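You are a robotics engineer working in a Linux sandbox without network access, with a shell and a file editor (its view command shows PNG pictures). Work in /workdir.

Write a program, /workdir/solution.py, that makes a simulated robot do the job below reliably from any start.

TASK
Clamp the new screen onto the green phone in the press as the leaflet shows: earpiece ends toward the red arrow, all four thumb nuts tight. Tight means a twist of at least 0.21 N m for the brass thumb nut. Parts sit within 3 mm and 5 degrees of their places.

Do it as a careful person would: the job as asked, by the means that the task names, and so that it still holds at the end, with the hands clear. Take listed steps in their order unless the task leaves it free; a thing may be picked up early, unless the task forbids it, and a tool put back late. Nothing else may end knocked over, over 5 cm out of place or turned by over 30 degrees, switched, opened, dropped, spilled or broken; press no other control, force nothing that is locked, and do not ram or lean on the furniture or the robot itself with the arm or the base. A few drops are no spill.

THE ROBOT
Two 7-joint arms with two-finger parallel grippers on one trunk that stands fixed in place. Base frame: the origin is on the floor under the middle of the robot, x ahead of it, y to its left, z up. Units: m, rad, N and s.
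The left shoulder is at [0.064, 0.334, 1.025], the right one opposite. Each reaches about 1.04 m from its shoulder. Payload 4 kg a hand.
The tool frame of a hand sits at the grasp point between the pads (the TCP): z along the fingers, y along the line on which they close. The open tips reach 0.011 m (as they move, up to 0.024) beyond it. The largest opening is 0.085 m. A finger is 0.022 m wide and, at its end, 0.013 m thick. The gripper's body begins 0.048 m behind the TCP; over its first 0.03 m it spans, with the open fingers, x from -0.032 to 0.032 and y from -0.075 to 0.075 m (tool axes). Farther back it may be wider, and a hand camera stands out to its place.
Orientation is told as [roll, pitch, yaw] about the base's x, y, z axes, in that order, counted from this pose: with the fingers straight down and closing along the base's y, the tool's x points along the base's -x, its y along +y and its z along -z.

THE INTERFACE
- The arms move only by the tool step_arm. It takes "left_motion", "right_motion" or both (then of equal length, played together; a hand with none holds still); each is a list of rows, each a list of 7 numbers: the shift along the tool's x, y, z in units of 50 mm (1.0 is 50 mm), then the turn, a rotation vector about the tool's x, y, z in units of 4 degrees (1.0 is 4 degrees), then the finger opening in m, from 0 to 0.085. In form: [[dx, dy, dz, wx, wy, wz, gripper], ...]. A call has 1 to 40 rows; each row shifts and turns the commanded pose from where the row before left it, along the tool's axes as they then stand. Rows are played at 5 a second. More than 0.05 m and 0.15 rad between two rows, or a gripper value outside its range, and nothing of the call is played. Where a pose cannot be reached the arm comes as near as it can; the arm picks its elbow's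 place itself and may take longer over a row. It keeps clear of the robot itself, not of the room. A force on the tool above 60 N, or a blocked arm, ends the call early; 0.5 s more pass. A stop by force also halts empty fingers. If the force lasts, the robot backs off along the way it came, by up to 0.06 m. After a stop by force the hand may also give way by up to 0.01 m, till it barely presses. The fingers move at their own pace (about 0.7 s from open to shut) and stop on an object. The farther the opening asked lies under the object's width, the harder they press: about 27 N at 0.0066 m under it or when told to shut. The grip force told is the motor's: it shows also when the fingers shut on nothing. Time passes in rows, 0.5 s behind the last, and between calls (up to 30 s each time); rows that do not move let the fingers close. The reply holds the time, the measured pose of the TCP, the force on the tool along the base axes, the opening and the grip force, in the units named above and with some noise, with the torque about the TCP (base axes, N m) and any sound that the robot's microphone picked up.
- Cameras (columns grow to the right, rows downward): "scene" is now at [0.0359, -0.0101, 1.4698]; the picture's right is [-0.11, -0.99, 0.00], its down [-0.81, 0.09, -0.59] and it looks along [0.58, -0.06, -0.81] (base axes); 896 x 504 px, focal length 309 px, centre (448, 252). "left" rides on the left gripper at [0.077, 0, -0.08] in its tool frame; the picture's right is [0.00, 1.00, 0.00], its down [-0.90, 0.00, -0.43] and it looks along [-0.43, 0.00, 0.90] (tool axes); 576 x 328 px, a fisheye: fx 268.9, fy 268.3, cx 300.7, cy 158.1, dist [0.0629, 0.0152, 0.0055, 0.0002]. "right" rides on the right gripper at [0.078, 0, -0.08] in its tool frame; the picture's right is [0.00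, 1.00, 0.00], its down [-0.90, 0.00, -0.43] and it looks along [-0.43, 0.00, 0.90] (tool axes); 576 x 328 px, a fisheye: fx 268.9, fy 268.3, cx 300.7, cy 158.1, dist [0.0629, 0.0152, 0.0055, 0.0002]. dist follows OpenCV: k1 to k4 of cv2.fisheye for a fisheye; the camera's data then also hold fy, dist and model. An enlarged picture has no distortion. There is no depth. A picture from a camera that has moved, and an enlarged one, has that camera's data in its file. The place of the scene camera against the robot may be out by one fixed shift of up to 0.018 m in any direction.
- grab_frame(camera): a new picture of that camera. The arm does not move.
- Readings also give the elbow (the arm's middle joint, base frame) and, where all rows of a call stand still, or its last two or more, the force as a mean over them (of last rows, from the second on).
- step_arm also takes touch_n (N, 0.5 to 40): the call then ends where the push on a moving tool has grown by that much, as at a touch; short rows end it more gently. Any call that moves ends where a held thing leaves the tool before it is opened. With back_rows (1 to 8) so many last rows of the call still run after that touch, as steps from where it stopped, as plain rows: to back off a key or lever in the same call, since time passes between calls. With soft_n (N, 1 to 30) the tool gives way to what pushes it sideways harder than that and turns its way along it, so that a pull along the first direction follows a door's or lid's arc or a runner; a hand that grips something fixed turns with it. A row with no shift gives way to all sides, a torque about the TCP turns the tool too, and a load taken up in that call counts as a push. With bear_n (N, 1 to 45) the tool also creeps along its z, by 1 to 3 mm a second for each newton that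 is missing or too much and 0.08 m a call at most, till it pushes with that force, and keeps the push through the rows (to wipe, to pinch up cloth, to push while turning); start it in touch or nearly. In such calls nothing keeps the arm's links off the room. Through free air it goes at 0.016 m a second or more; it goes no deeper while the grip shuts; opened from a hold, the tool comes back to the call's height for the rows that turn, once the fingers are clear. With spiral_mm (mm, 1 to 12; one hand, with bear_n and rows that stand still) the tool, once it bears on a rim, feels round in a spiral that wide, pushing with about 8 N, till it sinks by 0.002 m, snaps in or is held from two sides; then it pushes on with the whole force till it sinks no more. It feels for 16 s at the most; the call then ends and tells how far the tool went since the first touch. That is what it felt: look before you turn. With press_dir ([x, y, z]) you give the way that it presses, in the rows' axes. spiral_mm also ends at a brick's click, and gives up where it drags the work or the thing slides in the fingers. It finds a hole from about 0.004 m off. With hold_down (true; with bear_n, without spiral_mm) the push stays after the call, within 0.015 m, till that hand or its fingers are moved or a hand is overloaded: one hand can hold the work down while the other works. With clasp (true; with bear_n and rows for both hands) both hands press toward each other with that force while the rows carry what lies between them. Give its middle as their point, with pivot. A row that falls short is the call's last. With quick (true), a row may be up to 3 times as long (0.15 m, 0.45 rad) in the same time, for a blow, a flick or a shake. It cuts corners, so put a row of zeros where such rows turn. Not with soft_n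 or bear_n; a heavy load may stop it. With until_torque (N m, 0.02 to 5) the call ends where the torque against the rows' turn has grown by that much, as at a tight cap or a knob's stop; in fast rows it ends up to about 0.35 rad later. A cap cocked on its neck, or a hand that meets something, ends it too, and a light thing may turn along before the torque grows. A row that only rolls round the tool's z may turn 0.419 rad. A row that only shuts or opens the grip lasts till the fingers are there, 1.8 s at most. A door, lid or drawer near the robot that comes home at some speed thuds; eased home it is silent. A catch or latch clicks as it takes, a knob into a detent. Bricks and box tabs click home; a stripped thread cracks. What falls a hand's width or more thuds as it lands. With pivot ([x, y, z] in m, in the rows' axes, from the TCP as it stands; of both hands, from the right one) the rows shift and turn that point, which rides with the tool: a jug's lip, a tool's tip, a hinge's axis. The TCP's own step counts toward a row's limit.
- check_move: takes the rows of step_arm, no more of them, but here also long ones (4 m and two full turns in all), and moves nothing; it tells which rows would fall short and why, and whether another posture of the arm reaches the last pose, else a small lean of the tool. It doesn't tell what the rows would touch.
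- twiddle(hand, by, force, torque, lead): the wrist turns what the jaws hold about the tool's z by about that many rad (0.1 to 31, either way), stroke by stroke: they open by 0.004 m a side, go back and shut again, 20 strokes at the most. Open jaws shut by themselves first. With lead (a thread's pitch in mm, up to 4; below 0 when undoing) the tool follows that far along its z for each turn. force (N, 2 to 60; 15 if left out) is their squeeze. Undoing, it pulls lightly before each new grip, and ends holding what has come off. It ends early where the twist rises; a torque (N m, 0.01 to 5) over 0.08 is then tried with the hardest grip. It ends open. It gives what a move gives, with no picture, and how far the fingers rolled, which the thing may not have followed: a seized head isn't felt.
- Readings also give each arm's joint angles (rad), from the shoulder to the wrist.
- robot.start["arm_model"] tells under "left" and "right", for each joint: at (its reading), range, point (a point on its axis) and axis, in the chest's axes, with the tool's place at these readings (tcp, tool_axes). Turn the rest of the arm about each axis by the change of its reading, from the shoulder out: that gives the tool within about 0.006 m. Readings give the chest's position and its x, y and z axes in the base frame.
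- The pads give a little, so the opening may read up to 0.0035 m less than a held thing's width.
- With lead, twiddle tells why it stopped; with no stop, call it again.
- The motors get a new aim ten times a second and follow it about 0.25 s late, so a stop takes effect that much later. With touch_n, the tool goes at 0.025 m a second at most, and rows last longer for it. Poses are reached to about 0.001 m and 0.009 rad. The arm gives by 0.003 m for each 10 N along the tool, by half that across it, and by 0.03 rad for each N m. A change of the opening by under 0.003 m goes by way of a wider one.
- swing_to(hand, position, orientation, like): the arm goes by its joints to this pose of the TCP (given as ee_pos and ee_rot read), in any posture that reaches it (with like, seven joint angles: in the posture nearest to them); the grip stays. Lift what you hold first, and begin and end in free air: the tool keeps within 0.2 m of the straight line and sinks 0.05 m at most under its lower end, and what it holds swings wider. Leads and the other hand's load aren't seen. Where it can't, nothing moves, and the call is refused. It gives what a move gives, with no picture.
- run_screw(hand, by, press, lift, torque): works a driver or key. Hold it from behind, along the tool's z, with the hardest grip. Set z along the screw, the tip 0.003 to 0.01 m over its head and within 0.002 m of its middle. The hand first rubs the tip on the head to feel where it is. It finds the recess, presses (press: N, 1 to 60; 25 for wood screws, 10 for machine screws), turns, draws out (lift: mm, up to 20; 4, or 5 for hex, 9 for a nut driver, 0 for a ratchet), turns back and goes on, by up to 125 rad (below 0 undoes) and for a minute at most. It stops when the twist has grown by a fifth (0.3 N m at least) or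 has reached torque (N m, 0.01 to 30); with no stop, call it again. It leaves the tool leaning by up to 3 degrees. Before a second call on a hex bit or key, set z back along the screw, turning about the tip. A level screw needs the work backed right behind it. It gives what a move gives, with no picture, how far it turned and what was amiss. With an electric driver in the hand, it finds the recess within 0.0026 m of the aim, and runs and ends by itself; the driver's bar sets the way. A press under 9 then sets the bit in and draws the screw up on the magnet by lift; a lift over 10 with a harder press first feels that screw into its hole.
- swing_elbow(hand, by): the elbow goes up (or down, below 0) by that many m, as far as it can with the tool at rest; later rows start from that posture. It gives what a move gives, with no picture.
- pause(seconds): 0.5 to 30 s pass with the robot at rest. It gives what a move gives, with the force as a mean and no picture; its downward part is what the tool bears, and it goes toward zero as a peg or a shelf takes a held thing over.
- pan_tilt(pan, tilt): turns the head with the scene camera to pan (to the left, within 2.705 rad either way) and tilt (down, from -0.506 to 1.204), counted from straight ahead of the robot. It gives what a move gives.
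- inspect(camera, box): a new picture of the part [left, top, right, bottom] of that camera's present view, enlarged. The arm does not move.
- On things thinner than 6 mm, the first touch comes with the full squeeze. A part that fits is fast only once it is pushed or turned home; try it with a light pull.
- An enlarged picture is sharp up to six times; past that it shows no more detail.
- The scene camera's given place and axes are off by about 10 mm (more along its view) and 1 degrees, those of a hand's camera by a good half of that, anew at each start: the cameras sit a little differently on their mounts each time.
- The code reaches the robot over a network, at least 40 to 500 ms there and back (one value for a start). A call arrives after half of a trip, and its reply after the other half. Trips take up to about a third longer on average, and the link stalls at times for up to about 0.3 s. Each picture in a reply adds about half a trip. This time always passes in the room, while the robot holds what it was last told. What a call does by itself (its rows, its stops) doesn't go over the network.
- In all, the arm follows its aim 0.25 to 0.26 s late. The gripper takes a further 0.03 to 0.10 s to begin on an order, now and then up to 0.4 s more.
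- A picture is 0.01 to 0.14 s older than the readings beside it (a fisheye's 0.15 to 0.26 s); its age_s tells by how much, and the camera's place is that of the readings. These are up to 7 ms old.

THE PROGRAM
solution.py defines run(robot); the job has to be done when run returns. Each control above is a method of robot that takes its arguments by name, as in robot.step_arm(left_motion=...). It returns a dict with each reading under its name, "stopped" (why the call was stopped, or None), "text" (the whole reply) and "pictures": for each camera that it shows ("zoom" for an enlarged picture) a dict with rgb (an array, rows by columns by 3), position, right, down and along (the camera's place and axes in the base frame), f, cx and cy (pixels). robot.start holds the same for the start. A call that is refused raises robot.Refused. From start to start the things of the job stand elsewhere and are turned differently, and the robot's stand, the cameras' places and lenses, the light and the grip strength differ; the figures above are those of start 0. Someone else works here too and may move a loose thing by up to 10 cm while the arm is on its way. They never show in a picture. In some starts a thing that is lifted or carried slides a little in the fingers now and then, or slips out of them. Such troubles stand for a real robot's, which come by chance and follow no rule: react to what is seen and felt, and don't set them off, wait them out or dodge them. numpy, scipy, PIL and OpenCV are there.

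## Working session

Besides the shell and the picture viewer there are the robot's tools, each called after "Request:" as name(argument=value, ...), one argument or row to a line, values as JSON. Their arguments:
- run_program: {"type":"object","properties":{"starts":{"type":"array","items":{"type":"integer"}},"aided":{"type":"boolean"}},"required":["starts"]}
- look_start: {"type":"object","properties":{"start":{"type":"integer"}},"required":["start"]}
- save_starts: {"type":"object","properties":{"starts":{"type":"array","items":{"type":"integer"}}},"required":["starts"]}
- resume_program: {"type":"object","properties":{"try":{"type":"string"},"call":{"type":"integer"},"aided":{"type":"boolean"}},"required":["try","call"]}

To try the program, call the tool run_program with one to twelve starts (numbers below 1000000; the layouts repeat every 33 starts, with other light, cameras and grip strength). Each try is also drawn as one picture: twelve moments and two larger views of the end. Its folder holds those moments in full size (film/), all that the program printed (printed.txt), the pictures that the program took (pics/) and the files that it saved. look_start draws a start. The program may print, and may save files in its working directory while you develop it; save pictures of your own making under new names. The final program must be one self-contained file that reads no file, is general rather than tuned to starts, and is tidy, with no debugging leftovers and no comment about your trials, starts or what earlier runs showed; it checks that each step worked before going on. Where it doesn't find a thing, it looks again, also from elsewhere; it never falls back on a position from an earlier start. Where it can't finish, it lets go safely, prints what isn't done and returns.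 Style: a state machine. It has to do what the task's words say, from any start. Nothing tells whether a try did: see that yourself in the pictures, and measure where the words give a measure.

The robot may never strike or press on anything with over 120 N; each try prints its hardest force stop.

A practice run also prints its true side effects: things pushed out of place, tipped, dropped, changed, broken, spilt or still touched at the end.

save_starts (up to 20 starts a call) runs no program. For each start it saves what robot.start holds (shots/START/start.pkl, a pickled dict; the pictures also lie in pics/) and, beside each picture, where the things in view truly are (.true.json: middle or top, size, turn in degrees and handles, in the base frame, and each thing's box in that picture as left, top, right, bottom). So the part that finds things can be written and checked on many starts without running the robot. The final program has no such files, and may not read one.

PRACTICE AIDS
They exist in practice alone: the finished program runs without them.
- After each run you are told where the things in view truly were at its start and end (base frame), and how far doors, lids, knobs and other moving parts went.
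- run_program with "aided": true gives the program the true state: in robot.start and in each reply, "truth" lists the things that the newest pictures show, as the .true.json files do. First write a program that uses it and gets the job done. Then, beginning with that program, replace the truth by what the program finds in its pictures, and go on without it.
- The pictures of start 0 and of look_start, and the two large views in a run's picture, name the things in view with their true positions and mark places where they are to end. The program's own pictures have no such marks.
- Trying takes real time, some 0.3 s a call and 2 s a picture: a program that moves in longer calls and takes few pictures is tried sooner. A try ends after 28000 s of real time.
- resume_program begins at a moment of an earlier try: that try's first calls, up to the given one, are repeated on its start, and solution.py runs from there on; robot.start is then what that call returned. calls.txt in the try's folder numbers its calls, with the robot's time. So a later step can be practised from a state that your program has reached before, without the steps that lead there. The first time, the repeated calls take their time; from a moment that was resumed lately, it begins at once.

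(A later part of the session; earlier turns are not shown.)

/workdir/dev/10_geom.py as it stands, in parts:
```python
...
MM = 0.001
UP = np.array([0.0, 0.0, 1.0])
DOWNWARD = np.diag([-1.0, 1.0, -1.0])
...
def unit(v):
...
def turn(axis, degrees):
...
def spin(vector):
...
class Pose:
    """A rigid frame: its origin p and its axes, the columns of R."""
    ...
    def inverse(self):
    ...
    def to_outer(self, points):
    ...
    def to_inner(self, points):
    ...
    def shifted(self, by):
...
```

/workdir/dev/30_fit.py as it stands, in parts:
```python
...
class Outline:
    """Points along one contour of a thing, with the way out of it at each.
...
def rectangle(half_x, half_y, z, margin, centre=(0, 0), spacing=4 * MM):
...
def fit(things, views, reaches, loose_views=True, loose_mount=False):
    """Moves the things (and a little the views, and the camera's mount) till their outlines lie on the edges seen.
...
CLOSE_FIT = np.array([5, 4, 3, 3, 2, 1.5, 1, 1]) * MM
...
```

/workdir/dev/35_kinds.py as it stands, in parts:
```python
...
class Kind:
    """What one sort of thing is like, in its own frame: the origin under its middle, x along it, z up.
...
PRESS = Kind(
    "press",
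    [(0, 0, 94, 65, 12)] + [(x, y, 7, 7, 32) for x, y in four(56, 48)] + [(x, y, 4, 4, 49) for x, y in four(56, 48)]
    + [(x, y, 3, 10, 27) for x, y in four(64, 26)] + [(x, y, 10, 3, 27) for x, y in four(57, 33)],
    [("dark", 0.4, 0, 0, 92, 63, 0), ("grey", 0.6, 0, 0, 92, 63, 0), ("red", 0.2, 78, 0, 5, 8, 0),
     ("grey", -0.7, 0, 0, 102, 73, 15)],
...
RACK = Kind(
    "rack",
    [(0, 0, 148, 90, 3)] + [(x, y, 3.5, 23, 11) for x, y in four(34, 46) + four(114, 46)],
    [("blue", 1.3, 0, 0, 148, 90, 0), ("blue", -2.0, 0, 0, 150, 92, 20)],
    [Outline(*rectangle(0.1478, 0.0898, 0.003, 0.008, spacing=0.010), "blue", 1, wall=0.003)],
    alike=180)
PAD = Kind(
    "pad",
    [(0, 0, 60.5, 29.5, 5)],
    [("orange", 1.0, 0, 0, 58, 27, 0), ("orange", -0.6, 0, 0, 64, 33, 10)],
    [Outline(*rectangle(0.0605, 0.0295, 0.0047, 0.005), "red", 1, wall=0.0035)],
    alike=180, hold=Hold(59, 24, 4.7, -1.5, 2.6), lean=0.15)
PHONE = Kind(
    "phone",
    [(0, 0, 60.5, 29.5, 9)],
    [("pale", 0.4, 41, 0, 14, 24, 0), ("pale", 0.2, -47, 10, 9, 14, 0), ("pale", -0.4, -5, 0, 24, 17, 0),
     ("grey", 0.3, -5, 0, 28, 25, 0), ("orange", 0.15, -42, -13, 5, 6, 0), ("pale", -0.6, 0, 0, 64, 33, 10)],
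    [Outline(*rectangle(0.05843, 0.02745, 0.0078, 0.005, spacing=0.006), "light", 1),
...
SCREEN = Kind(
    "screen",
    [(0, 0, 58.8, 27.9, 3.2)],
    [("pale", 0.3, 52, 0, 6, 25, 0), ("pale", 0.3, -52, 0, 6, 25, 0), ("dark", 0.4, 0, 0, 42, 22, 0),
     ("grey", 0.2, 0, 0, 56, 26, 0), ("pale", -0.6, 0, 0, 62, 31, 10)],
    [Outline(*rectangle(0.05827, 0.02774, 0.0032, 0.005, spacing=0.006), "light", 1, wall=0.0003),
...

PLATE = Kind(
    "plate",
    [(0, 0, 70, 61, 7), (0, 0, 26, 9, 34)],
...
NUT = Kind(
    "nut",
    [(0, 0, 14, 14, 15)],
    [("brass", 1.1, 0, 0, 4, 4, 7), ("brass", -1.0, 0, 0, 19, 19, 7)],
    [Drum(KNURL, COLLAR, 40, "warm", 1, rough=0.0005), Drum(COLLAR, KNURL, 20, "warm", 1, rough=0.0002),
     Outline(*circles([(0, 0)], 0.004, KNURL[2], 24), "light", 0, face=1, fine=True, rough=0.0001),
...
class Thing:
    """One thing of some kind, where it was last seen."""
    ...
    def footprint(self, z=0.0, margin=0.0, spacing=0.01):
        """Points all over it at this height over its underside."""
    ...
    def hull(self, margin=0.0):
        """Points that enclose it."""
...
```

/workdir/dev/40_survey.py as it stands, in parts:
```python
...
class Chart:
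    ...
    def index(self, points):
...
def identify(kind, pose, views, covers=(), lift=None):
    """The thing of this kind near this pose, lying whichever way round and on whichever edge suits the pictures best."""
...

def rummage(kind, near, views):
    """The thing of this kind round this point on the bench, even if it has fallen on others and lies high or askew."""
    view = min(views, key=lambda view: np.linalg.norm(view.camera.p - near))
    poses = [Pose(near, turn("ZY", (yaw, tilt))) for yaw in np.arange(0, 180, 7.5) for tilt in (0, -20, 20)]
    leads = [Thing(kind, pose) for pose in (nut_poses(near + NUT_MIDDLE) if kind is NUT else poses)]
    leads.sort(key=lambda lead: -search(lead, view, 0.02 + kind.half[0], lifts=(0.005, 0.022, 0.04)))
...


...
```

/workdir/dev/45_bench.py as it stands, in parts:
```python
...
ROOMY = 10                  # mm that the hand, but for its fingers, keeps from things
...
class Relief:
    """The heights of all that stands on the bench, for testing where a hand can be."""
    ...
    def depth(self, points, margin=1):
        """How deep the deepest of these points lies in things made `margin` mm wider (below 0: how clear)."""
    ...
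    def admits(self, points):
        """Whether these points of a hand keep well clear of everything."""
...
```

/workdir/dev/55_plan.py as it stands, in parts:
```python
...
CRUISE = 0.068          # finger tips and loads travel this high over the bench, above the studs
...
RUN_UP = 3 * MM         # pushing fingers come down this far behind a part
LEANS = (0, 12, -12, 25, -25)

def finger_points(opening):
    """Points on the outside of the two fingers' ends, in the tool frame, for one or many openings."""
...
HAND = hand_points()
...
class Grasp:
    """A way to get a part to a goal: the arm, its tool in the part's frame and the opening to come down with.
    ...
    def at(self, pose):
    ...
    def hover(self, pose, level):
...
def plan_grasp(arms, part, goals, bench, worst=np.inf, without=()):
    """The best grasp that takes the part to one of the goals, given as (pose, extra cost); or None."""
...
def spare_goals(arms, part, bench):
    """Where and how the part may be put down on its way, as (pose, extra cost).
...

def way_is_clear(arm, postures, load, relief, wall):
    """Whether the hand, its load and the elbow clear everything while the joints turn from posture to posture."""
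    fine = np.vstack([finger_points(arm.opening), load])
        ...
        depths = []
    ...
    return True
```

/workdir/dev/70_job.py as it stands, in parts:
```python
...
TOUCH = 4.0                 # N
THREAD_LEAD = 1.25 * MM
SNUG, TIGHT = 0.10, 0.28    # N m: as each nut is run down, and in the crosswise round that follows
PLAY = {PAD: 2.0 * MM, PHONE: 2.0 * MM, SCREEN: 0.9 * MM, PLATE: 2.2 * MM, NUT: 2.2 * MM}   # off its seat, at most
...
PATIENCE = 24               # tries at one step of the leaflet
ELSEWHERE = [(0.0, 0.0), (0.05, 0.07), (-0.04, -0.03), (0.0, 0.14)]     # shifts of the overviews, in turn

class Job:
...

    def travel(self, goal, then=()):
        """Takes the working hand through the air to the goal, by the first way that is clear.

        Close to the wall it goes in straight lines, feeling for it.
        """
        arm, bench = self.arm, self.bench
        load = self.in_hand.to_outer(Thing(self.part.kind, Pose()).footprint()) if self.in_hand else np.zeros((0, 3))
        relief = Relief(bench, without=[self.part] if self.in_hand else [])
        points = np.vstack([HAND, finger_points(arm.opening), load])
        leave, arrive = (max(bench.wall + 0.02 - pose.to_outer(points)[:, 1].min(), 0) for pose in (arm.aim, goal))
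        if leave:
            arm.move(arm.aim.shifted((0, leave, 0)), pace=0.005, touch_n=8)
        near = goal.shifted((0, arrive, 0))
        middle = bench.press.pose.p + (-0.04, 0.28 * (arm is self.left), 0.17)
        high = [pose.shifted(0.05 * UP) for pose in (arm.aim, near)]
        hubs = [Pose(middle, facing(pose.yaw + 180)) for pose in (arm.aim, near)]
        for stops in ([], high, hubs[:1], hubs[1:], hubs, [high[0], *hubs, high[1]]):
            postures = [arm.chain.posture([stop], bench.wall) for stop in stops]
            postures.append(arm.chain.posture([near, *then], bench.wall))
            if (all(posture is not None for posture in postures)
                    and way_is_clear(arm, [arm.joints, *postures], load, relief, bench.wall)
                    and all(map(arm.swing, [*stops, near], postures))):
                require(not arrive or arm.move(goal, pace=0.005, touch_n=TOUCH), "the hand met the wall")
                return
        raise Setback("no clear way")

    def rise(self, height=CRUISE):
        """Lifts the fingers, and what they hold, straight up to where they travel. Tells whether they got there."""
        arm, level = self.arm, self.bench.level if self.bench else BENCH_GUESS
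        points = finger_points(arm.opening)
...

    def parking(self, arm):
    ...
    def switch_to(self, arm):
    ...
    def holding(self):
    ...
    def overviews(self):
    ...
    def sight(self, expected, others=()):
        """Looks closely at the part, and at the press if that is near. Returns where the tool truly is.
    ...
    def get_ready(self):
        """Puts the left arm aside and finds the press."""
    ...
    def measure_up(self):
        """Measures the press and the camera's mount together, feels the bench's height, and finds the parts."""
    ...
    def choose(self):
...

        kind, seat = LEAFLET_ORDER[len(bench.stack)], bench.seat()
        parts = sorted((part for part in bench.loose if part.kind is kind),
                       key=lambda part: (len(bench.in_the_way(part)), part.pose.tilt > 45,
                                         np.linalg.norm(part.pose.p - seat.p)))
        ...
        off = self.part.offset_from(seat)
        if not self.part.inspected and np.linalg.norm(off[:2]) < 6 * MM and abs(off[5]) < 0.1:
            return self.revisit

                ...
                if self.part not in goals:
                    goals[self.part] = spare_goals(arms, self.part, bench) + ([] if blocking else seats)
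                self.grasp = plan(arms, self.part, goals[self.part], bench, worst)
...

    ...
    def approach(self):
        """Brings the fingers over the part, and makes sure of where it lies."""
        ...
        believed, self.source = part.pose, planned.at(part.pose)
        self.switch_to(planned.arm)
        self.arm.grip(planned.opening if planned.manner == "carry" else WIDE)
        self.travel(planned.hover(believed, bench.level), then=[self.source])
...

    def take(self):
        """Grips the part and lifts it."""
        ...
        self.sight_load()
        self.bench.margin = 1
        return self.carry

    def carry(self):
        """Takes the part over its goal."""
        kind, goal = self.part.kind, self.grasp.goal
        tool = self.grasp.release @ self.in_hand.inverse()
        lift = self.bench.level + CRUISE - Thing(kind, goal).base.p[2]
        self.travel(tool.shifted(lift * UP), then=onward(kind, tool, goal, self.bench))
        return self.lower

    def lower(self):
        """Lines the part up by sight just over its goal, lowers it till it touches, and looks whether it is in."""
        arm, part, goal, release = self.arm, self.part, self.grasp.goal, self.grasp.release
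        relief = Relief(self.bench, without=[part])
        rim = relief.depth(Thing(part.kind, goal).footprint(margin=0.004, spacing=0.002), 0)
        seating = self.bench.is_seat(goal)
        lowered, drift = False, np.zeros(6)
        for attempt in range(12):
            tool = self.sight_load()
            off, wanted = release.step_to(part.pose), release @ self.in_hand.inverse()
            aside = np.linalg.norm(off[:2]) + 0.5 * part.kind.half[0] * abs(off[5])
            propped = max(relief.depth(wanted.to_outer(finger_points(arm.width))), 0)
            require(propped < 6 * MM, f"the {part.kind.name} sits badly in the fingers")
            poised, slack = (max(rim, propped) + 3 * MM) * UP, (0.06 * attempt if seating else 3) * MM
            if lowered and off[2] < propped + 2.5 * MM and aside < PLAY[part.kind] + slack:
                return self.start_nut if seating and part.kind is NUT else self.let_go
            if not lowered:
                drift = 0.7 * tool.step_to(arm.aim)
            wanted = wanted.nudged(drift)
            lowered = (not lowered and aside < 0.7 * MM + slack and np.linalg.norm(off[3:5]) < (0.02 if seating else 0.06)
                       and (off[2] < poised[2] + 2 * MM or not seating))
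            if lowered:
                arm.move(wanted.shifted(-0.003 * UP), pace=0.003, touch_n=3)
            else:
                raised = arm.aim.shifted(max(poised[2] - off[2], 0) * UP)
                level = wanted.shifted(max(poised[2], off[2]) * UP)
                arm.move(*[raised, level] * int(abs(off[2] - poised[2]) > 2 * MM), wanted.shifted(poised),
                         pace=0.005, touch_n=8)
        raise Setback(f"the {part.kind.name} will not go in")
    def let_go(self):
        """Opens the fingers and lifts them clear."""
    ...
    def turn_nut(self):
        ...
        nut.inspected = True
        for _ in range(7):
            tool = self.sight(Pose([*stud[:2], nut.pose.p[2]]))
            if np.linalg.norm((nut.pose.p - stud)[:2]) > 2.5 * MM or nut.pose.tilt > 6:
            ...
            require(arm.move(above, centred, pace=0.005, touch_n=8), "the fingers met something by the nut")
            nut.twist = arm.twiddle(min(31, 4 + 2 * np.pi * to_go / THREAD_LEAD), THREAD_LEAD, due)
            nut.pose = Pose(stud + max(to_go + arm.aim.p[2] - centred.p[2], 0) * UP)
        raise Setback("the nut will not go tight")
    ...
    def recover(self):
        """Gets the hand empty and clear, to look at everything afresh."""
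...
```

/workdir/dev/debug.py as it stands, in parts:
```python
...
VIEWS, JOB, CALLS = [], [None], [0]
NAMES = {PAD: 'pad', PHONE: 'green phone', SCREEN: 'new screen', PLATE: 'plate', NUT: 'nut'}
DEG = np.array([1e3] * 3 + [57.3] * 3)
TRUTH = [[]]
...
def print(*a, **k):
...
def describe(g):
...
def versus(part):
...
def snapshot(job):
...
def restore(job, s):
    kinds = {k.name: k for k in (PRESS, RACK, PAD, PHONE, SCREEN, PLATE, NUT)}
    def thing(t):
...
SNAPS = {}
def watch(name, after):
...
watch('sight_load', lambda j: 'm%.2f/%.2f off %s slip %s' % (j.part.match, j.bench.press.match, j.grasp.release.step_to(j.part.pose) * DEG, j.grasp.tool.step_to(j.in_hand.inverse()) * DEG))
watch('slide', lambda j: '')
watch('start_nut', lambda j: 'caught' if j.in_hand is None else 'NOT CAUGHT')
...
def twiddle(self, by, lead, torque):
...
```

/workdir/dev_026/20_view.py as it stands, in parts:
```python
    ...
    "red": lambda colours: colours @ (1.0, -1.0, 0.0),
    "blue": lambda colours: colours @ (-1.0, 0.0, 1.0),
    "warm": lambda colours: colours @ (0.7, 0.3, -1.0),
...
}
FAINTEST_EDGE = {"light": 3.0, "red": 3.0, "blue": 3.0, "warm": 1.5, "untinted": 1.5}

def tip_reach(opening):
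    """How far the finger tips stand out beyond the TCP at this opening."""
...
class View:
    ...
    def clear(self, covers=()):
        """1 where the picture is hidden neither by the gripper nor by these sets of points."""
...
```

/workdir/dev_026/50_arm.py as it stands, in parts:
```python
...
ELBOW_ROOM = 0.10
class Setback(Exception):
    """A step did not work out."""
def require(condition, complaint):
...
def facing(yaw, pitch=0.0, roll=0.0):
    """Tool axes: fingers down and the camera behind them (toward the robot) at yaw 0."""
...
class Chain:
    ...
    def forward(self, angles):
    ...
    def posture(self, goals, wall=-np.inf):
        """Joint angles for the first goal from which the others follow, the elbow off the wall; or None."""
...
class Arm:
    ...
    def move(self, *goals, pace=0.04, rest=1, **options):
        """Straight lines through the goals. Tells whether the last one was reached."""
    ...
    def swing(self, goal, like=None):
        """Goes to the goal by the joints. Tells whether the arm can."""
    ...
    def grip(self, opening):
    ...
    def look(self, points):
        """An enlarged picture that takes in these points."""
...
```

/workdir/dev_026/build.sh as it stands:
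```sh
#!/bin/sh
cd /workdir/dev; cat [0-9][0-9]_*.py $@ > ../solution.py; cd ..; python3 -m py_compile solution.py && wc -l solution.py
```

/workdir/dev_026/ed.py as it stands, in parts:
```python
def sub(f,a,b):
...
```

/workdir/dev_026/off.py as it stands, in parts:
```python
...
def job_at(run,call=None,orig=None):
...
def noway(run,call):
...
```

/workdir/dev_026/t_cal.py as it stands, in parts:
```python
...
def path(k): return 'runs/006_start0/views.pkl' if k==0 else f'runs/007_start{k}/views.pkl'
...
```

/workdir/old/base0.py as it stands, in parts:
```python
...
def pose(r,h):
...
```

```bash
cd /workdir/dev; cat > t_noway.py <<'E'
from off import *
run,call=sys.argv[1],int(sys.argv[2])
j,goal,then=noway(run,call); arm,bench=j.arm,j.bench
relief=Relief(bench)
points = np.vstack([HAND, finger_points(arm.opening)])
leave, arrive = (max(bench.wall + 0.02 - pose.to_outer(points)[:, 1].min(), 0) for pose in (arm.aim, goal))
near = goal.shifted((0, arrive, 0))
print(arm.name,'aim',arm.aim.p.round(3),round(arm.aim.yaw),'goal',goal.p.round(3),round(goal.yaw),round(180-goal.tilt),'wall',round(bench.wall,3),arm.joints,leave,arrive)
middle = bench.press.pose.p + (-0.04, 0.28 * (arm is j.left), 0.17)
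high = [pose.shifted(0.05 * UP) for pose in (arm.aim, near)]
hubs = [Pose(middle, facing(pose.yaw + 180)) for pose in (arm.aim, near)]
for stops in ([], high, hubs[:1], hubs[1:], hubs, [high[0], *hubs, high[1]]):
    ps=[arm.chain.posture([s],bench.wall) for s in stops]+[arm.chain.posture([near,*then],bench.wall)]
    print(len(stops),[p is not None for p in ps])
    if all(p is not None for p in ps):
        ps=[arm.joints,*ps]
        for a,b in zip(ps,ps[1:]):
            d=[]
            for s in np.linspace(0,1,25):
                tool,jj,_=arm.chain.forward(a+s*(b-a)); d.append((relief.depth(tool.to_outer(HAND),ROOMY),relief.depth(tool.to_outer(finger_points(arm.opening)),ROOMY),bench.wall+ELBOW_ROOM-0.03-jj[3,1]))
            d=np.array(d)*1e3
            print('   ',way_is_clear(arm,[a,b],np.zeros((0,3)),relief,bench.wall),d.max(0).round(),d.argmax(0),d[0].round(),d[-1].round())
E
python3 t_noway.py 031_start2 239; python3 t_noway.py 031_start4 240; python3 t_noway.py 031_start4 257; ./L 031_start4 225 275 150
```

```text
right aim [ 0.54 -0.26  0.83] -130 goal [ 0.57 -0.48  0.83] 75 5 wall -0.54 [ 0.54  0.72  0.64  1.7  -0.53  0.91 -1.95] 0 0.002873169490800853
0 [True]
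    False [-48. -10. -66.] [ 1  3 24] [ -50.  -14. -278.] [-114.  -53.  -66.]
2 [True, True, True]
    False [ -50.   -7. -166.] [ 0  5 24] [ -50.  -14. -278.] [ -98.  -63. -166.]
    True [-98. -63. -71.] [ 1  0 24] [ -98.  -63. -166.] [-164. -103.  -71.]
    True [-114.  -53.  -66.] [24 24 24] [-164. -103.  -71.] [-114.  -53.  -66.]
1 [True, True]
    False [ -50.   -7. -178.] [ 0  2 24] [ -50.  -14. -278.] [-128.  -81. -178.]
    True [-100.  -53.  -66.] [13 24 24] [-128.  -81. -178.] [-114.  -53.  -66.]
1 [True, True]
    False [ -50.   -7. -178.] [ 0  2 24] [ -50.  -14. -278.] [-128.  -81. -178.]
    True [-114.  -53.  -66.] [24 24 24] [-128.  -81. -178.] [-114.  -53.  -66.]
2 [True, True, True]
    False [ -50.   -7. -178.] [ 0  2 24] [ -50.  -14. -278.] [-128.  -81. -178.]
    True [-128.  -81. -178.] [1 1 0] [-128.  -81. -178.] [-128.  -81. -178.]
    True [-114.  -53.  -66.] [24 24 24] [-128.  -81. -178.] [-114.  -53.  -66.]
4 [True, True, True, True, True]
    False [ -50.   -7. -166.] [ 0  5 24] [ -50.  -14. -278.] [ -98.  -63. -166.]
    True [ -98.  -55. -166.] [0 2 0] [ -98.  -63. -166.] [-128.  -81. -178.]
    True [-128.  -81. -178.] [1 1 0] [-128.  -81. -178.] [-128.  -81. -178.]
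    True [-127.  -78.  -71.] [ 2  4 24] [-128.  -81. -178.] [-164. -103.  -71.]
    True [-114.  -53.  -66.] [24 24 24] [-164. -103.  -71.] [-114.  -53.  -66.]
right aim [ 0.54 -0.26  0.83] -126 goal [ 0.65 -0.48  0.83] 105 6 wall -0.54 [ 0.54  0.71  0.63  1.71 -0.52  0.89 -1.88] 0 0.0016958170272949324
0 [True]
    False [ 48.  -8. -69.] [16  4 24] [ -49.  -14. -276.] [-89. -53. -69.]
2 [True, True, True]
    False [ -49.   -5. -166.] [ 0  4 24] [ -49.  -14. -276.] [ -98.  -63. -166.]
    False [ 14. -63. -72.] [16  0 24] [ -98.  -63. -166.] [-139. -103.  -72.]
    True [-89. -53. -69.] [24 24 24] [-139. -103.  -72.] [-89. -53. -69.]
1 [True, True]
    False [ -49.   -5. -179.] [ 0  1 24] [ -49.  -14. -276.] [-128.  -81. -179.]
    True [-28. -47. -69.] [17 18 24] [-128.  -81. -179.] [-89. -53. -69.]
1 [True, True]
    True [ -49.  -14. -179.] [ 0  0 24] [ -49.  -14. -276.] [-128.  -81. -179.]
    False [ 37.  -5. -69.] [22 20 24] [-128.  -81. -179.] [-89. -53. -69.]
2 [True, True, True]
    False [ -49.   -5. -179.] [ 0  1 24] [ -49.  -14. -276.] [-128.  -81. -179.]
    True [-128.  -81. -179.] [0 0 0] [-128.  -81. -179.] [-128.  -81. -179.]
    False [ 37.  -5. -69.] [22 20 24] [-128.  -81. -179.] [-89. -53. -69.]
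4 [True, True, True, True, True]
    False [ -49.   -5. -166.] [ 0  4 24] [ -49.  -14. -276.] [ -98.  -63. -166.]
    True [ -98.  -55. -166.] [0 2 0] [ -98.  -63. -166.] [-128.  -81. -179.]
    True [-128.  -81. -179.] [0 0 0] [-128.  -81. -179.] [-128.  -81. -179.]
    False [ -8. -45. -72.] [22 20 24] [-128.  -81. -179.] [-139. -103.  -72.]
    True [-89. -53. -69.] [24 24 24] [-139. -103.  -72.] [-89. -53. -69.]
right aim [ 0.65 -0.48  0.83] 105 goal [ 0.36 -0.21  0.83] 0 6 wall -0.543 [-0.23  0.87 -0.04  1.21  0.15  1.02  1.96] 0 0
0 [True]
    False [ 43.  14. -65.] [2 0 0] [-56.  14. -65.] [ -80.  -69. -198.]
2 [True, True, True]
    True [-56.  14. -65.] [0 0 0] [-56.  14. -65.] [-106.  -36.  -74.]
    False [ -9. -36. -74.] [2 0 0] [-106.  -36.  -74.] [-130. -119. -184.]
    True [ -80.  -69. -184.] [24 24  0] [-130. -119. -184.] [ -80.  -69. -198.]
1 [True, True]
    False [ 34.  14. -65.] [2 0 0] [-56.  14. -65.] [-128.  -79. -181.]
    True [ -70.  -49. -181.] [21 17  0] [-128.  -79. -181.] [ -80.  -69. -198.]
1 [True, True]
    False [ 34.  14. -65.] [3 0 0] [-56.  14. -65.] [-139.  -79. -181.]
    True [ -79.  -56. -181.] [18 15  0] [-139.  -79. -181.] [ -80.  -69. -198.]
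2 [True, True, True]
    False [ 34.  14. -65.] [2 0 0] [-56.  14. -65.] [-128.  -79. -181.]
    True [-128.  -79. -181.] [13 24 24] [-128.  -79. -181.] [-139.  -79. -181.]
    True [ -79.  -56. -181.] [18 15  0] [-139.  -79. -181.] [ -80.  -69. -198.]
4 [True, True, True, True, True]
    True [-56.  14. -65.] [0 0 0] [-56.  14. -65.] [-106.  -36.  -74.]
    False [-11. -36. -74.] [3 0 0] [-106.  -36.  -74.] [-128.  -79. -181.]
    True [-128.  -79. -181.] [13 24 24] [-128.  -79. -181.] [-139.  -79. -181.]
    True [-120.  -77. -181.] [17  2  0] [-139.  -79. -181.] [-130. -119. -184.]
    True [ -80.  -69. -184.] [24 24  0] [-130. -119. -184.] [ -80.  -69. -198.]
[228 833s] twiddle 31.0 tq 0.10 -> 0.00 rolled 16.057 | m1.00 [535.98 -262.87 794.42] tilt 0.1 | true [536. -263. 794.] tilt 0 yaw -72.0 press m0.58
[232 906s] twiddle 28.7 tq 0.10 -> 0.00 rolled 15.708 | m1.00 [535.35 -262.55 791.59] tilt 0.3 | true [536. -263. 791.] tilt 0 yaw 85.0 press m0.33
 STOP twiddle the twist at the wrist rose to the torque asked for
[236 934s] twiddle 8.0 tq 0.10 -> 0.10 rolled 2.496 | m1.00 [535.7 -262.44 787.48] tilt 0.3 | true [536. -263. 788.] tilt 0 yaw -95.0 press m0.33
[239 936s] turn_nut m0.97 [536.37 -263.03 787.25] tilt 0.1 | true [536. -263. 787.] tilt 0 yaw 100.0
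[239 936s] choose nut carry r c3.6 y-75 p-6 r0.0 x0,-1 z3.6 o40 goal [360. -215. 739.98]
[240 938s] approach m0.99 [651.94 -485.47 747.51] tilt 0.2 | true [652. -486. 747.] tilt 0 yaw -26.0 carry r c3.6 y-75 p-6 r0.0 x0,-1 z3.6 o40 goal [3
approach: no clear way
[248 951s] survey nut
[248 951s] choose nut carry r c6.1 y-75 p-6 r0.0 x0,-1 z3.6 o40 goal [360. -215. 739.98]
[252 963s] approach m1.00 [651.4 -485.33 747.5] tilt 0.2 | true [652. -486. 747.] tilt 0 yaw -26.0 carry r c2.7 y-75 p-6 r0.0 x0,-1 z3.6 o40 goal [360
[257 973s] sight_load m0.98/0.56 off [291.8 -270.4 68.02 0.37 0.84 105.01] slip [-0.45 0.19 -0.17 0.14 -0.61 -0.08]
[257 973s] take width 27.5 force 19
carry: no clear way
[272 1006s] survey nut
[272 1006s] choose nut carry r c9.4 y-75 p-6 r0.0 x0,-1 z3.6 o40 goal [360. -215. 739.98]
```

```bash
cd /workdir/dev; cat ed.py; cat lib.py | head -50; cat > /tmp/e1.py <<'E'
import sys; sys.path.insert(0,'/workdir/dev')
from ed import sub
J='/workdir/dev/70_job.py'
s=open(J).read()
a=s.index('    def travel(self, goal'); b=s.index('    def rise(self')
s=s[:a]+'''    def travel(self, goal, then=()):
        """Takes the working hand through the air to the goal, by the first way that is clear.

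        Close to the wall, and where there is no room to swing, it leaves and arrives in straight lines, feeling its way.
        """
        arm, bench = self.arm, self.bench
        load = self.in_hand.to_outer(Thing(self.part.kind, Pose()).footprint()) if self.in_hand else np.zeros((0, 3))
        relief = Relief(bench, without=[self.part] if self.in_hand else [])
        points = np.vstack([HAND, finger_points(arm.opening), load])
        middle = bench.press.pose.p + (-0.04, 0.28 * (arm is self.left), 0.17)
        for room in (0.0, 0.06):
            leave, arrive = (np.array([0, max(bench.wall + 0.02 - pose.to_outer(points)[:, 1].min(), 0), room])
                             + room * unit((middle - pose.p) * (1, 1, 0) + 1e-9) for pose in (arm.aim, goal))
            if leave.any():
                arm.move(arm.aim.shifted(leave), pace=0.005, touch_n=8)
            near = goal.shifted(arrive)
            high = [pose.shifted(0.05 * UP) for pose in (arm.aim, near)]
            hubs = [Pose(middle, facing(pose.yaw + 180)) for pose in (arm.aim, near)]
            for stops in ([], high, hubs[:1], hubs[1:], hubs, [high[0], *hubs, high[1]]):
                postures = [arm.chain.posture([stop], bench.wall) for stop in stops]
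                postures.append(arm.chain.posture([near, goal, *then], bench.wall))
                if (all(posture is not None for posture in postures)
                        and way_is_clear(arm, [arm.joints, *postures], load, relief, bench.wall)
                        and all(map(arm.swing, [*stops, near], postures))):
                    require(not arrive.any() or arm.move(goal, pace=0.005, touch_n=TOUCH), "the hand met something")
                    return
        raise Setback("no clear way")

'''+s[b:]
open(J,'w').write(s)
sub(J,'SNUG, TIGHT = 0.10, 0.28    # N m: as each nut is run down, and in the crosswise round that follows',
'''SNUG = 0.10                 # N m: as each nut is run down
TIGHT, FIRM = 0.27, 0.37    # N m: the least that will do in the crosswise round that follows, and what is tried first''')
sub(J,'''        for _ in range(7):
            tool = self.sight(Pose([*stud''','''        for attempt in range(7):
            tool = self.sight(Pose([*stud''')
sub(J,'''            nut.twist = arm.twiddle(min(31, 4 + 2 * np.pi * to_go / THREAD_LEAD), THREAD_LEAD, due)
''','''            torque = SNUG if due == SNUG else max(FIRM - 0.04 * attempt, TIGHT)
            nut.twist = arm.twiddle(min(31, 4 + 2 * np.pi * to_go / THREAD_LEAD), THREAD_LEAD, torque)
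            arm.grip(NUT.hold.width + 0.014)
''')
E
python3 /tmp/e1.py; ./build.sh debug.py; cat > t_meet.py <<'E'
from off import *
j=job_at('031_start3',70); b=j.bench
print(b.press.pose.p,b.wall)
for x in (0.42,0.47,0.52):
  for z in (0.15,0.2):
    for arm,roll in ((j.right,90),(j.left,-90)):
        for yaw in (-30,0,30):
            R=facing(180+yaw,0,roll)
            g=Pose([x,0,b.level+z],R)
            q=arm.chain.posture([g.shifted(-0.07*R[:,2]),g],b.wall)
            print(x,z,arm.name,yaw,R[:,2].round(1),R[:,0].round(1),None if q is None else (q.round(2),arm.chain.forward(q)[1][3].round(2)))
print(j.right.chain.limits.T)
E
python3 t_meet.py
```

```text
def sub(f,a,b):
    f='/workdir/dev/'+f; s=open(f).read(); assert s.count(a)==1,(f,a,s.count(a)); open(f,'w').write(s.replace(a,b))
import pickle,glob,os,json,sys
for _f in sorted(glob.glob(os.path.dirname(os.path.abspath(__file__))+'/[0-9][0-9]_*.py')): exec(compile(open(_f).read(),_f,'exec'))
from mont import mont
np.set_printoptions(precision=2,suppress=True,linewidth=170)
def load(path,eye=None):
    eye=eye or Eye(); out=[]
    for tag,rgb,f,c,p,R,op in pickle.load(open(path,'rb')):
        if rgb.ndim<3: rgb=cv2.imdecode(rgb,1)
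        v=View(dict(rgb=rgb,f=f,cx=c[0]+0.5,cy=c[1]+0.5),Pose(p,R),eye,op); v.tag=tag; out.append(v)
    return out
def masked(v):
    im=v.rgb.copy(); cs,_=cv2.findContours(1-v.clear(),cv2.RETR_EXTERNAL,cv2.CHAIN_APPROX_SIMPLE); cv2.drawContours(im,cs,-1,(255,0,255),1); return im
def draw(v,things,z=1):
    im=cv2.resize(v.rgb,None,fx=z,fy=z,interpolation=cv2.INTER_CUBIC)
    for t in things:
        for o in t.outlines:
            w,px,n,s=in_picture(v,t.pose,o)
            for p in px:
                if np.abs(p).max()<3000: cv2.circle(im,tuple(((p+0.5)*z*16-8).astype(int)),12,(255,0,255),-1,cv2.LINE_AA,4)
    return im
2009 solution.py
[ 0.53 -0.22  0.74] -0.5400000000000056
0.42 0.15 right -30 [-0.5 -0.9 -0. ] [ 0.9 -0.5  0. ] None
0.42 0.15 right 0 [-0. -1. -0.] [ 1. -0.  0.] None
0.42 0.15 right 30 [ 0.5 -0.9 -0. ] [0.9 0.5 0. ] None
0.42 0.15 left -30 [ 0.5  0.9 -0. ] [ 0.9 -0.5  0. ] None
0.42 0.15 left 0 [ 0.  1. -0.] [ 1. -0.  0.] None
0.42 0.15 left 30 [-0.5  0.9 -0. ] [0.9 0.5 0. ] None
0.42 0.2 right -30 [-0.5 -0.9 -0. ] [ 0.9 -0.5  0. ] None
0.42 0.2 right 0 [-0. -1. -0.] [ 1. -0.  0.] None
0.42 0.2 right 30 [ 0.5 -0.9 -0. ] [0.9 0.5 0. ] None
0.42 0.2 left -30 [ 0.5  0.9 -0. ] [ 0.9 -0.5  0. ] None
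0.42 0.2 left 0 [ 0.  1. -0.] [ 1. -0.  0.] None
0.42 0.2 left 30 [-0.5  0.9 -0. ] [0.9 0.5 0. ] None
0.47 0.15 right -30 [-0.5 -0.9 -0. ] [ 0.9 -0.5  0. ] None
0.47 0.15 right 0 [-0. -1. -0.] [ 1. -0.  0.] None
0.47 0.15 right 30 [ 0.5 -0.9 -0. ] [0.9 0.5 0. ] None
0.47 0.15 left -30 [ 0.5  0.9 -0. ] [ 0.9 -0.5  0. ] None
0.47 0.15 left 0 [ 0.  1. -0.] [ 1. -0.  0.] None
0.47 0.15 left 30 [-0.5  0.9 -0. ] [0.9 0.5 0. ] None
0.47 0.2 right -30 [-0.5 -0.9 -0. ] [ 0.9 -0.5  0. ] None
0.47 0.2 right 0 [-0. -1. -0.] [ 1. -0.  0.] None
0.47 0.2 right 30 [ 0.5 -0.9 -0. ] [0.9 0.5 0. ] None
0.47 0.2 left -30 [ 0.5  0.9 -0. ] [ 0.9 -0.5  0. ] None
0.47 0.2 left 0 [ 0.  1. -0.] [ 1. -0.  0.] None
0.47 0.2 left 30 [-0.5  0.9 -0. ] [0.9 0.5 0. ] None
0.52 0.15 right -30 [-0.5 -0.9 -0. ] [ 0.9 -0.5  0. ] None
0.52 0.15 right 0 [-0. -1. -0.] [ 1. -0.  0.] None
0.52 0.15 right 30 [ 0.5 -0.9 -0. ] [0.9 0.5 0. ] None
0.52 0.15 left -30 [ 0.5  0.9 -0. ] [ 0.9 -0.5  0. ] None
0.52 0.15 left 0 [ 0.  1. -0.] [ 1. -0.  0.] None
0.52 0.15 left 30 [-0.5  0.9 -0. ] [0.9 0.5 0. ] None
0.52 0.2 right -30 [-0.5 -0.9 -0. ] [ 0.9 -0.5  0. ] None
0.52 0.2 right 0 [-0. -1. -0.] [ 1. -0.  0.] None
0.52 0.2 right 30 [ 0.5 -0.9 -0. ] [0.9 0.5 0. ] None
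0.52 0.2 left -30 [ 0.5  0.9 -0. ] [ 0.9 -0.5  0. ] None
0.52 0.2 left 0 [ 0.  1. -0.] [ 1. -0.  0.] None
0.52 0.2 left 30 [-0.5  0.9 -0. ] [0.9 0.5 0. ] None
[[-3.05 -2.2  -3.05  0.03 -3.05 -2.04 -3.05]
 [ 3.05  2.2   3.05  2.53  3.05  2.04  3.05]]Traceback (most recent call last):
  File "/tmp/e1.py", line 36, in <module>
    sub(J,'SNUG, TIGHT = 0.10, 0.28    # N m: as each nut is run down, and in the crosswise round that follows',
    ~~~^^^^^^^^^^^^^^^^^^^^^^^^^^^^^^^^^^^^^^^^^^^^^^^^^^^^^^^^^^^^^^^^^^^^^^^^^^^^^^^^^^^^^^^^^^^^^^^^^^^^^^^^^
    '''SNUG = 0.10                 # N m: as each nut is run down
    ^^^^^^^^^^^^^^^^^^^^^^^^^^^^^^^^^^^^^^^^^^^^^^^^^^^^^^^^^^^^^
    TIGHT, FIRM = 0.27, 0.37    # N m: the least that will do in the crosswise round that follows, and what is tried first''')
    ^^^^^^^^^^^^^^^^^^^^^^^^^^^^^^^^^^^^^^^^^^^^^^^^^^^^^^^^^^^^^^^^^^^^^^^^^^^^^^^^^^^^^^^^^^^^^^^^^^^^^^^^^^^^^^^^^^^^^^^^^^
  File "/workdir/dev/ed.py", line 2, in sub
    f='/workdir/dev/'+f; s=open(f).read(); assert s.count(a)==1,(f,a,s.count(a)); open(f,'w').write(s.replace(a,b))
                           ~~~~^^^
FileNotFoundError: [Errno 2] No such file or directory: '/workdir/dev//workdir/dev/70_job.py'
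```

```bash
cd /workdir/dev; cat > /tmp/e1.py <<'E'
import sys; sys.path.insert(0,'/workdir/dev')
from ed import sub
J='70_job.py'
sub(J,'SNUG, TIGHT = 0.10, 0.28    # N m: as each nut is run down, and in the crosswise round that follows',
'''SNUG = 0.10                 # N m: as each nut is run down
TIGHT, FIRM = 0.27, 0.37    # N m: the least that will do in the crosswise round that follows, and what is tried first''')
sub(J,'''        for _ in range(7):
            tool = self.sight(Pose([*stud''','''        for attempt in range(7):
            tool = self.sight(Pose([*stud''')
sub(J,'''            nut.twist = arm.twiddle(min(31, 4 + 2 * np.pi * to_go / THREAD_LEAD), THREAD_LEAD, due)
''','''            torque = SNUG if due == SNUG else max(FIRM - 0.04 * attempt, TIGHT)
            nut.twist = arm.twiddle(min(31, 4 + 2 * np.pi * to_go / THREAD_LEAD), THREAD_LEAD, torque)
            arm.grip(NUT.hold.width + 0.014)
''')
E
python3 /tmp/e1.py; ./build.sh debug.py; cat > t_meet.py <<'E'
from off import *
j=job_at('031_start3',70); b=j.bench
for x in (0.45,0.52):
  for z in (0.17,):
    for arm,roll in ((j.right,-90),(j.left,90)):
        for yaw in (-30,0,30):
            R=facing(180+yaw,0,roll)
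            g=Pose([x,0,b.level+z],R)
            q=arm.chain.posture([g.shifted(-0.07*R[:,2]),g],b.wall)
            print(x,z,arm.name,yaw,R[:,2].round(1),None if q is None else (q.round(2),arm.chain.forward(q)[1][3].round(2)))
E
python3 t_meet.py
```

```text
2012 solution.py
0.45 0.17 right -30 [ 0.5  0.9 -0. ] None
0.45 0.17 right 0 [ 0.  1. -0.] (array([-0.13,  1.08, -0.  ,  1.99, -1.44,  1.58,  1.5 ]), array([ 0.43, -0.38,  1.22]))
0.45 0.17 right 30 [-0.5  0.9 -0. ] (array([ 0.  ,  1.23, -0.  ,  1.29, -1.13,  1.87,  1.01]), array([ 0.46, -0.34,  1.17]))
0.45 0.17 left -30 [-0.5 -0.9 -0. ] (array([-0.  ,  1.23, -0.  ,  1.29, -1.13,  1.87,  1.02]), array([0.46, 0.33, 1.17]))
0.45 0.17 left 0 [-0. -1. -0.] (array([-0.13,  1.08, -0.  ,  1.99, -1.44,  1.58,  1.5 ]), array([0.43, 0.38, 1.22]))
0.45 0.17 left 30 [ 0.5 -0.9 -0. ] None
0.52 0.17 right -30 [ 0.5  0.9 -0. ] (array([ 0.  ,  1.13, -0.  ,  2.37, -2.07,  1.75,  1.88]), array([ 0.44, -0.33,  1.2 ]))
0.52 0.17 right 0 [ 0.  1. -0.] (array([-0.11,  1.11, -0.  ,  1.76, -1.47,  1.6 ,  1.29]), array([ 0.43, -0.38,  1.21]))
0.52 0.17 right 30 [-0.5  0.9 -0. ] (array([-0.13,  1.39, -0.35,  0.92, -0.94,  1.8 ,  0.69]), array([ 0.47, -0.39,  1.1 ]))
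0.52 0.17 left -30 [-0.5 -0.9 -0. ] (array([-0.13,  1.39, -0.35,  0.91, -0.94,  1.81,  0.69]), array([0.47, 0.39, 1.1 ]))
0.52 0.17 left 0 [-0. -1. -0.] (array([-0.11,  1.11, -0.  ,  1.76, -1.46,  1.6 ,  1.29]), array([0.43, 0.38, 1.21]))
0.52 0.17 left 30 [ 0.5 -0.9 -0. ] (array([-0.  ,  1.13, -0.  ,  2.37, -2.07,  1.75,  1.88]), array([0.44, 0.34, 1.2 ]))
```

```bash
cd /workdir/dev; cat > /tmp/e2.py <<'E'
import sys; sys.path.insert(0,'/workdir/dev')
from ed import sub
J='70_job.py'
sub('35_kinds.py','''PLATE = Kind(
    "plate",''','''PHONE_BACK = Kind(
    "phone that lies face down",
    [(0, 0, 60.5, 29.5, 9)],
    [("green", 1.0, 0, 0, 58, 27, 0), ("green", -1.0, 0, 0, 64, 33, 10)],
    [Outline(*rectangle(0.0605, 0.0295, 0.009, 0.008), "green", 1, wall=0.009)],
    alike=180, hold=PHONE.hold, lean=0.15)

SCREEN_BACK = Kind(
    "screen that lies face down",
    [(0, 0, 58.8, 27.9, 3.2)],
    [("pale", 1.0, 0, 0, 56, 26, 0), ("pale", -0.6, 0, 0, 62, 31, 10)],
    [Outline(*rectangle(0.05827, 0.02774, 0.0032, 0.005, spacing=0.006), "light", 1, wall=0.0003)],
    alike=180, hold=SCREEN.hold, lean=0.15)

FACE_UP = {PHONE_BACK: PHONE, SCREEN_BACK: SCREEN}

PLATE = Kind(
    "plate",''')
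sub('20_view.py','''    "blue": lambda''','''    "green": lambda colours: colours @ (-0.5, 1.0, -0.5),
    "blue": lambda''')
sub('20_view.py','"red": 3.0, "blue"','"red": 3.0, "green": 2.0, "blue"')
sub('55_plan.py','''def way_is_clear(''','''def plan_setting_down(arm, part, tool, bench):
    """A way to put a slab that is held already, by this tool pose in its frame, on a spare place; or None."""
    relief = Relief(bench, without=[part])
    for goal, _ in spare_goals([arm], part, bench):
        grasp = Grasp("carry", arm, tool, part.kind.hold.width + 0.007, goal, goal)
        path = [grasp.hover(goal, bench.level), grasp.at(goal)]
        if relief.admits(path[1].to_outer(HAND)) and arm.chain.posture(path, bench.wall) is not None:
            return grasp
    return None


def hold_beside(part, other):
    """The tool pose that takes a slab from its face's side, clear of the other hand's fingers, the camera ahead."""
    taken = part.pose.to_inner(other.to_outer(tip_reach(part.kind.hold.width) * UP))[0]
    p = [taken - np.copysign(FINGERS_APART, taken), 0, part.kind.hold.tips + tip_reach(part.kind.hold.width)]
    return part.pose @ Pose(p, facing(180 * (part.pose.R[0, 0] > 0)))


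def way_is_clear(''')
sub('55_plan.py','''LEANS = (''','''FINGERS_APART = 0.032   # along a slab that both hands hold
LEANS = (''')
sub(J,'''ELSEWHERE = [''','''MEETING = np.array([0.50, 0.03, 0.17])      # over the bench, where one hand passes a part to the other
ELSEWHERE = [''')
sub(J,'''        self.bench.margin = 1
        return self.carry

''','''        self.bench.margin = 1
        return self.present if part.kind in FACE_UP else self.carry

    def present(self):
        """Holds a part that lay face down on its long edge, its face toward the other hand."""
        R = facing(180, 0, 90 if self.arm is self.left else -90)
        askew = np.cross(R @ self.in_hand.R[:, 2], -R[:, 2])[2]
        self.travel(Pose(MEETING + self.bench.level * UP, spin(askew / 2 * UP) @ R))
        require(self.holding(), f"the {self.part.kind.name} has left the fingers")
        return self.take_over

    def take_over(self):
        """Takes that part with the other hand, from the face's side, so that it can be put down face up."""
        giver, kind = self.arm, FACE_UP[self.part.kind]
        idle = taker = self.left if giver is self.right else self.right
        part = Thing(kind, giver.aim @ self.in_hand @ Pose(kind.height * UP, turn("x", 180)))
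        taker.grip(kind.hold.width + 0.014)
        tool = hold_beside(part, giver.aim)
        posture = taker.chain.posture([tool @ Pose(-CRUISE * UP), tool], self.bench.wall)
        require(posture is not None and taker.swing(tool @ Pose(-CRUISE * UP), posture), "the hands cannot meet")
        try:
            part = identify_upright(part, taker.look(part.hull(8 * MM)))
            require(part.match > kind.sure, f"the {kind.name} is not where it should be")
            tool = hold_beside(part, giver.aim)
            grasp = plan_setting_down(taker, part, part.pose.inverse() @ tool, self.bench)
            require(grasp, f"no place for the {kind.name}")
            require(taker.move(tool @ Pose(-0.02 * UP), tool, pace=0.005, touch_n=TOUCH), "the hands met something")
            taker.grip(kind.hold.width - 0.009)
            require(abs(taker.width - kind.hold.width) < 4 * MM, f"the {kind.name} is not between the fingers")
            self.bench.loose[self.bench.loose.index(self.part)] = self.part = part
            self.arm, self.grasp, self.in_hand, self.source = taker, grasp, grasp.tool.inverse(), grasp.at(grasp.goal)
            idle = giver
        finally:
            idle.grip(kind.hold.width + 0.014)
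            idle.move(idle.aim @ Pose(-CRUISE * UP), pace=0.01)
            require(idle.swing(self.parking(idle)), "cannot put the other arm aside")
        return self.carry

''')
sub(J,'''        self.switch_to(planned.arm)
''','''        if part.kind in FACE_UP:
            self.switch_to(self.left)
        self.switch_to(planned.arm)
''')
sub(J,"if part.kind is kind),\n","if FACE_UP.get(part.kind, part.kind) is kind),\n")
sub(J,"if not self.part.inspected and np.linalg.norm(off[:2])","if self.part.kind is kind and not self.part.inspected and np.linalg.norm(off[:2])")
sub(J,"([] if blocking else seats)","([] if blocking or self.part.kind in FACE_UP else seats)")
sub('40_survey.py','''def rummage(''','''def identify_upright(thing, view):
    """The same for a slab that is held up before the camera: it is fitted as though the hand were pointing down."""
    level = Pose(R=DOWNWARD) @ view.tool.inverse()
    view.tool = level @ view.tool
    thing = identify(thing.kind, level @ thing.pose, [view], lift=1 * MM)
    fit([thing], [view], CLOSE_FIT[4:], loose_views=False)
    thing.pose = level.inverse() @ thing.pose
    return thing


def rummage(''')
sub('debug.py',"(PRESS, RACK, PAD, PHONE, SCREEN, PLATE, NUT)}","(PRESS, RACK, PAD, PHONE, SCREEN, PLATE, NUT, *FACE_UP)}")
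sub('debug.py',"NUT: 'nut'}","NUT: 'nut', PHONE_BACK: 'green phone', SCREEN_BACK: 'new screen'}")
sub('debug.py',"watch('slide',","watch('take_over', lambda j: versus(j.part) + ' width %.1f ' % (j.arm.width * 1e3) + describe(j.grasp))\nwatch('slide',")
E
python3 /tmp/e2.py; cat > x_flip.py <<'E'

def experiment(job):
    """turns the screen (or the phone) face down by a blind handover"""
    global identify_upright
    job.get_ready(); job.measure_up()
    bench = job.bench
    job.switch_to(job.left)
    real = identify_upright
    def blind(thing, view):
        things = TRUTH[0]['things'] if isinstance(TRUTH[0], dict) else TRUTH[0]
        thing.match = 1.0
        return thing
    for kind, back in ((SCREEN, SCREEN_BACK), (PHONE, PHONE_BACK)):
        job.part = next(p for p in bench.loose if p.kind is kind)
        job.grasp = plan_grasp([job.right], job.part, spare_goals([job.right], job.part, bench), bench)
        if not job.grasp: continue
        try:
            if job.approach() != job.take: continue
            job.take(); job.present()
            FACE_UP[kind] = back; identify_upright = blind
            try: job.take_over()
            finally: del FACE_UP[kind]; identify_upright = real
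            job.carry()
            arm = job.arm
            arm.look(Thing(back, arm.aim @ job.in_hand).hull(0.01))
            arm.move(job.source.shifted(0.01 * UP), job.source.shifted(-0.003 * UP), pace=0.004, touch_n=3)
            job.let_go()
            arm.look(job.part.hull(0.01)); print('laid', versus(job.part))
        except Setback as e:
            print('setback', e); job.recover()
    job.overviews()
    SNAPS[CALLS[0]] = snapshot(job); pickle.dump(SNAPS, open('snaps.pkl', 'wb'))
E
./build.sh debug.py x_flip.py
```

```text
2129 solution.py
```

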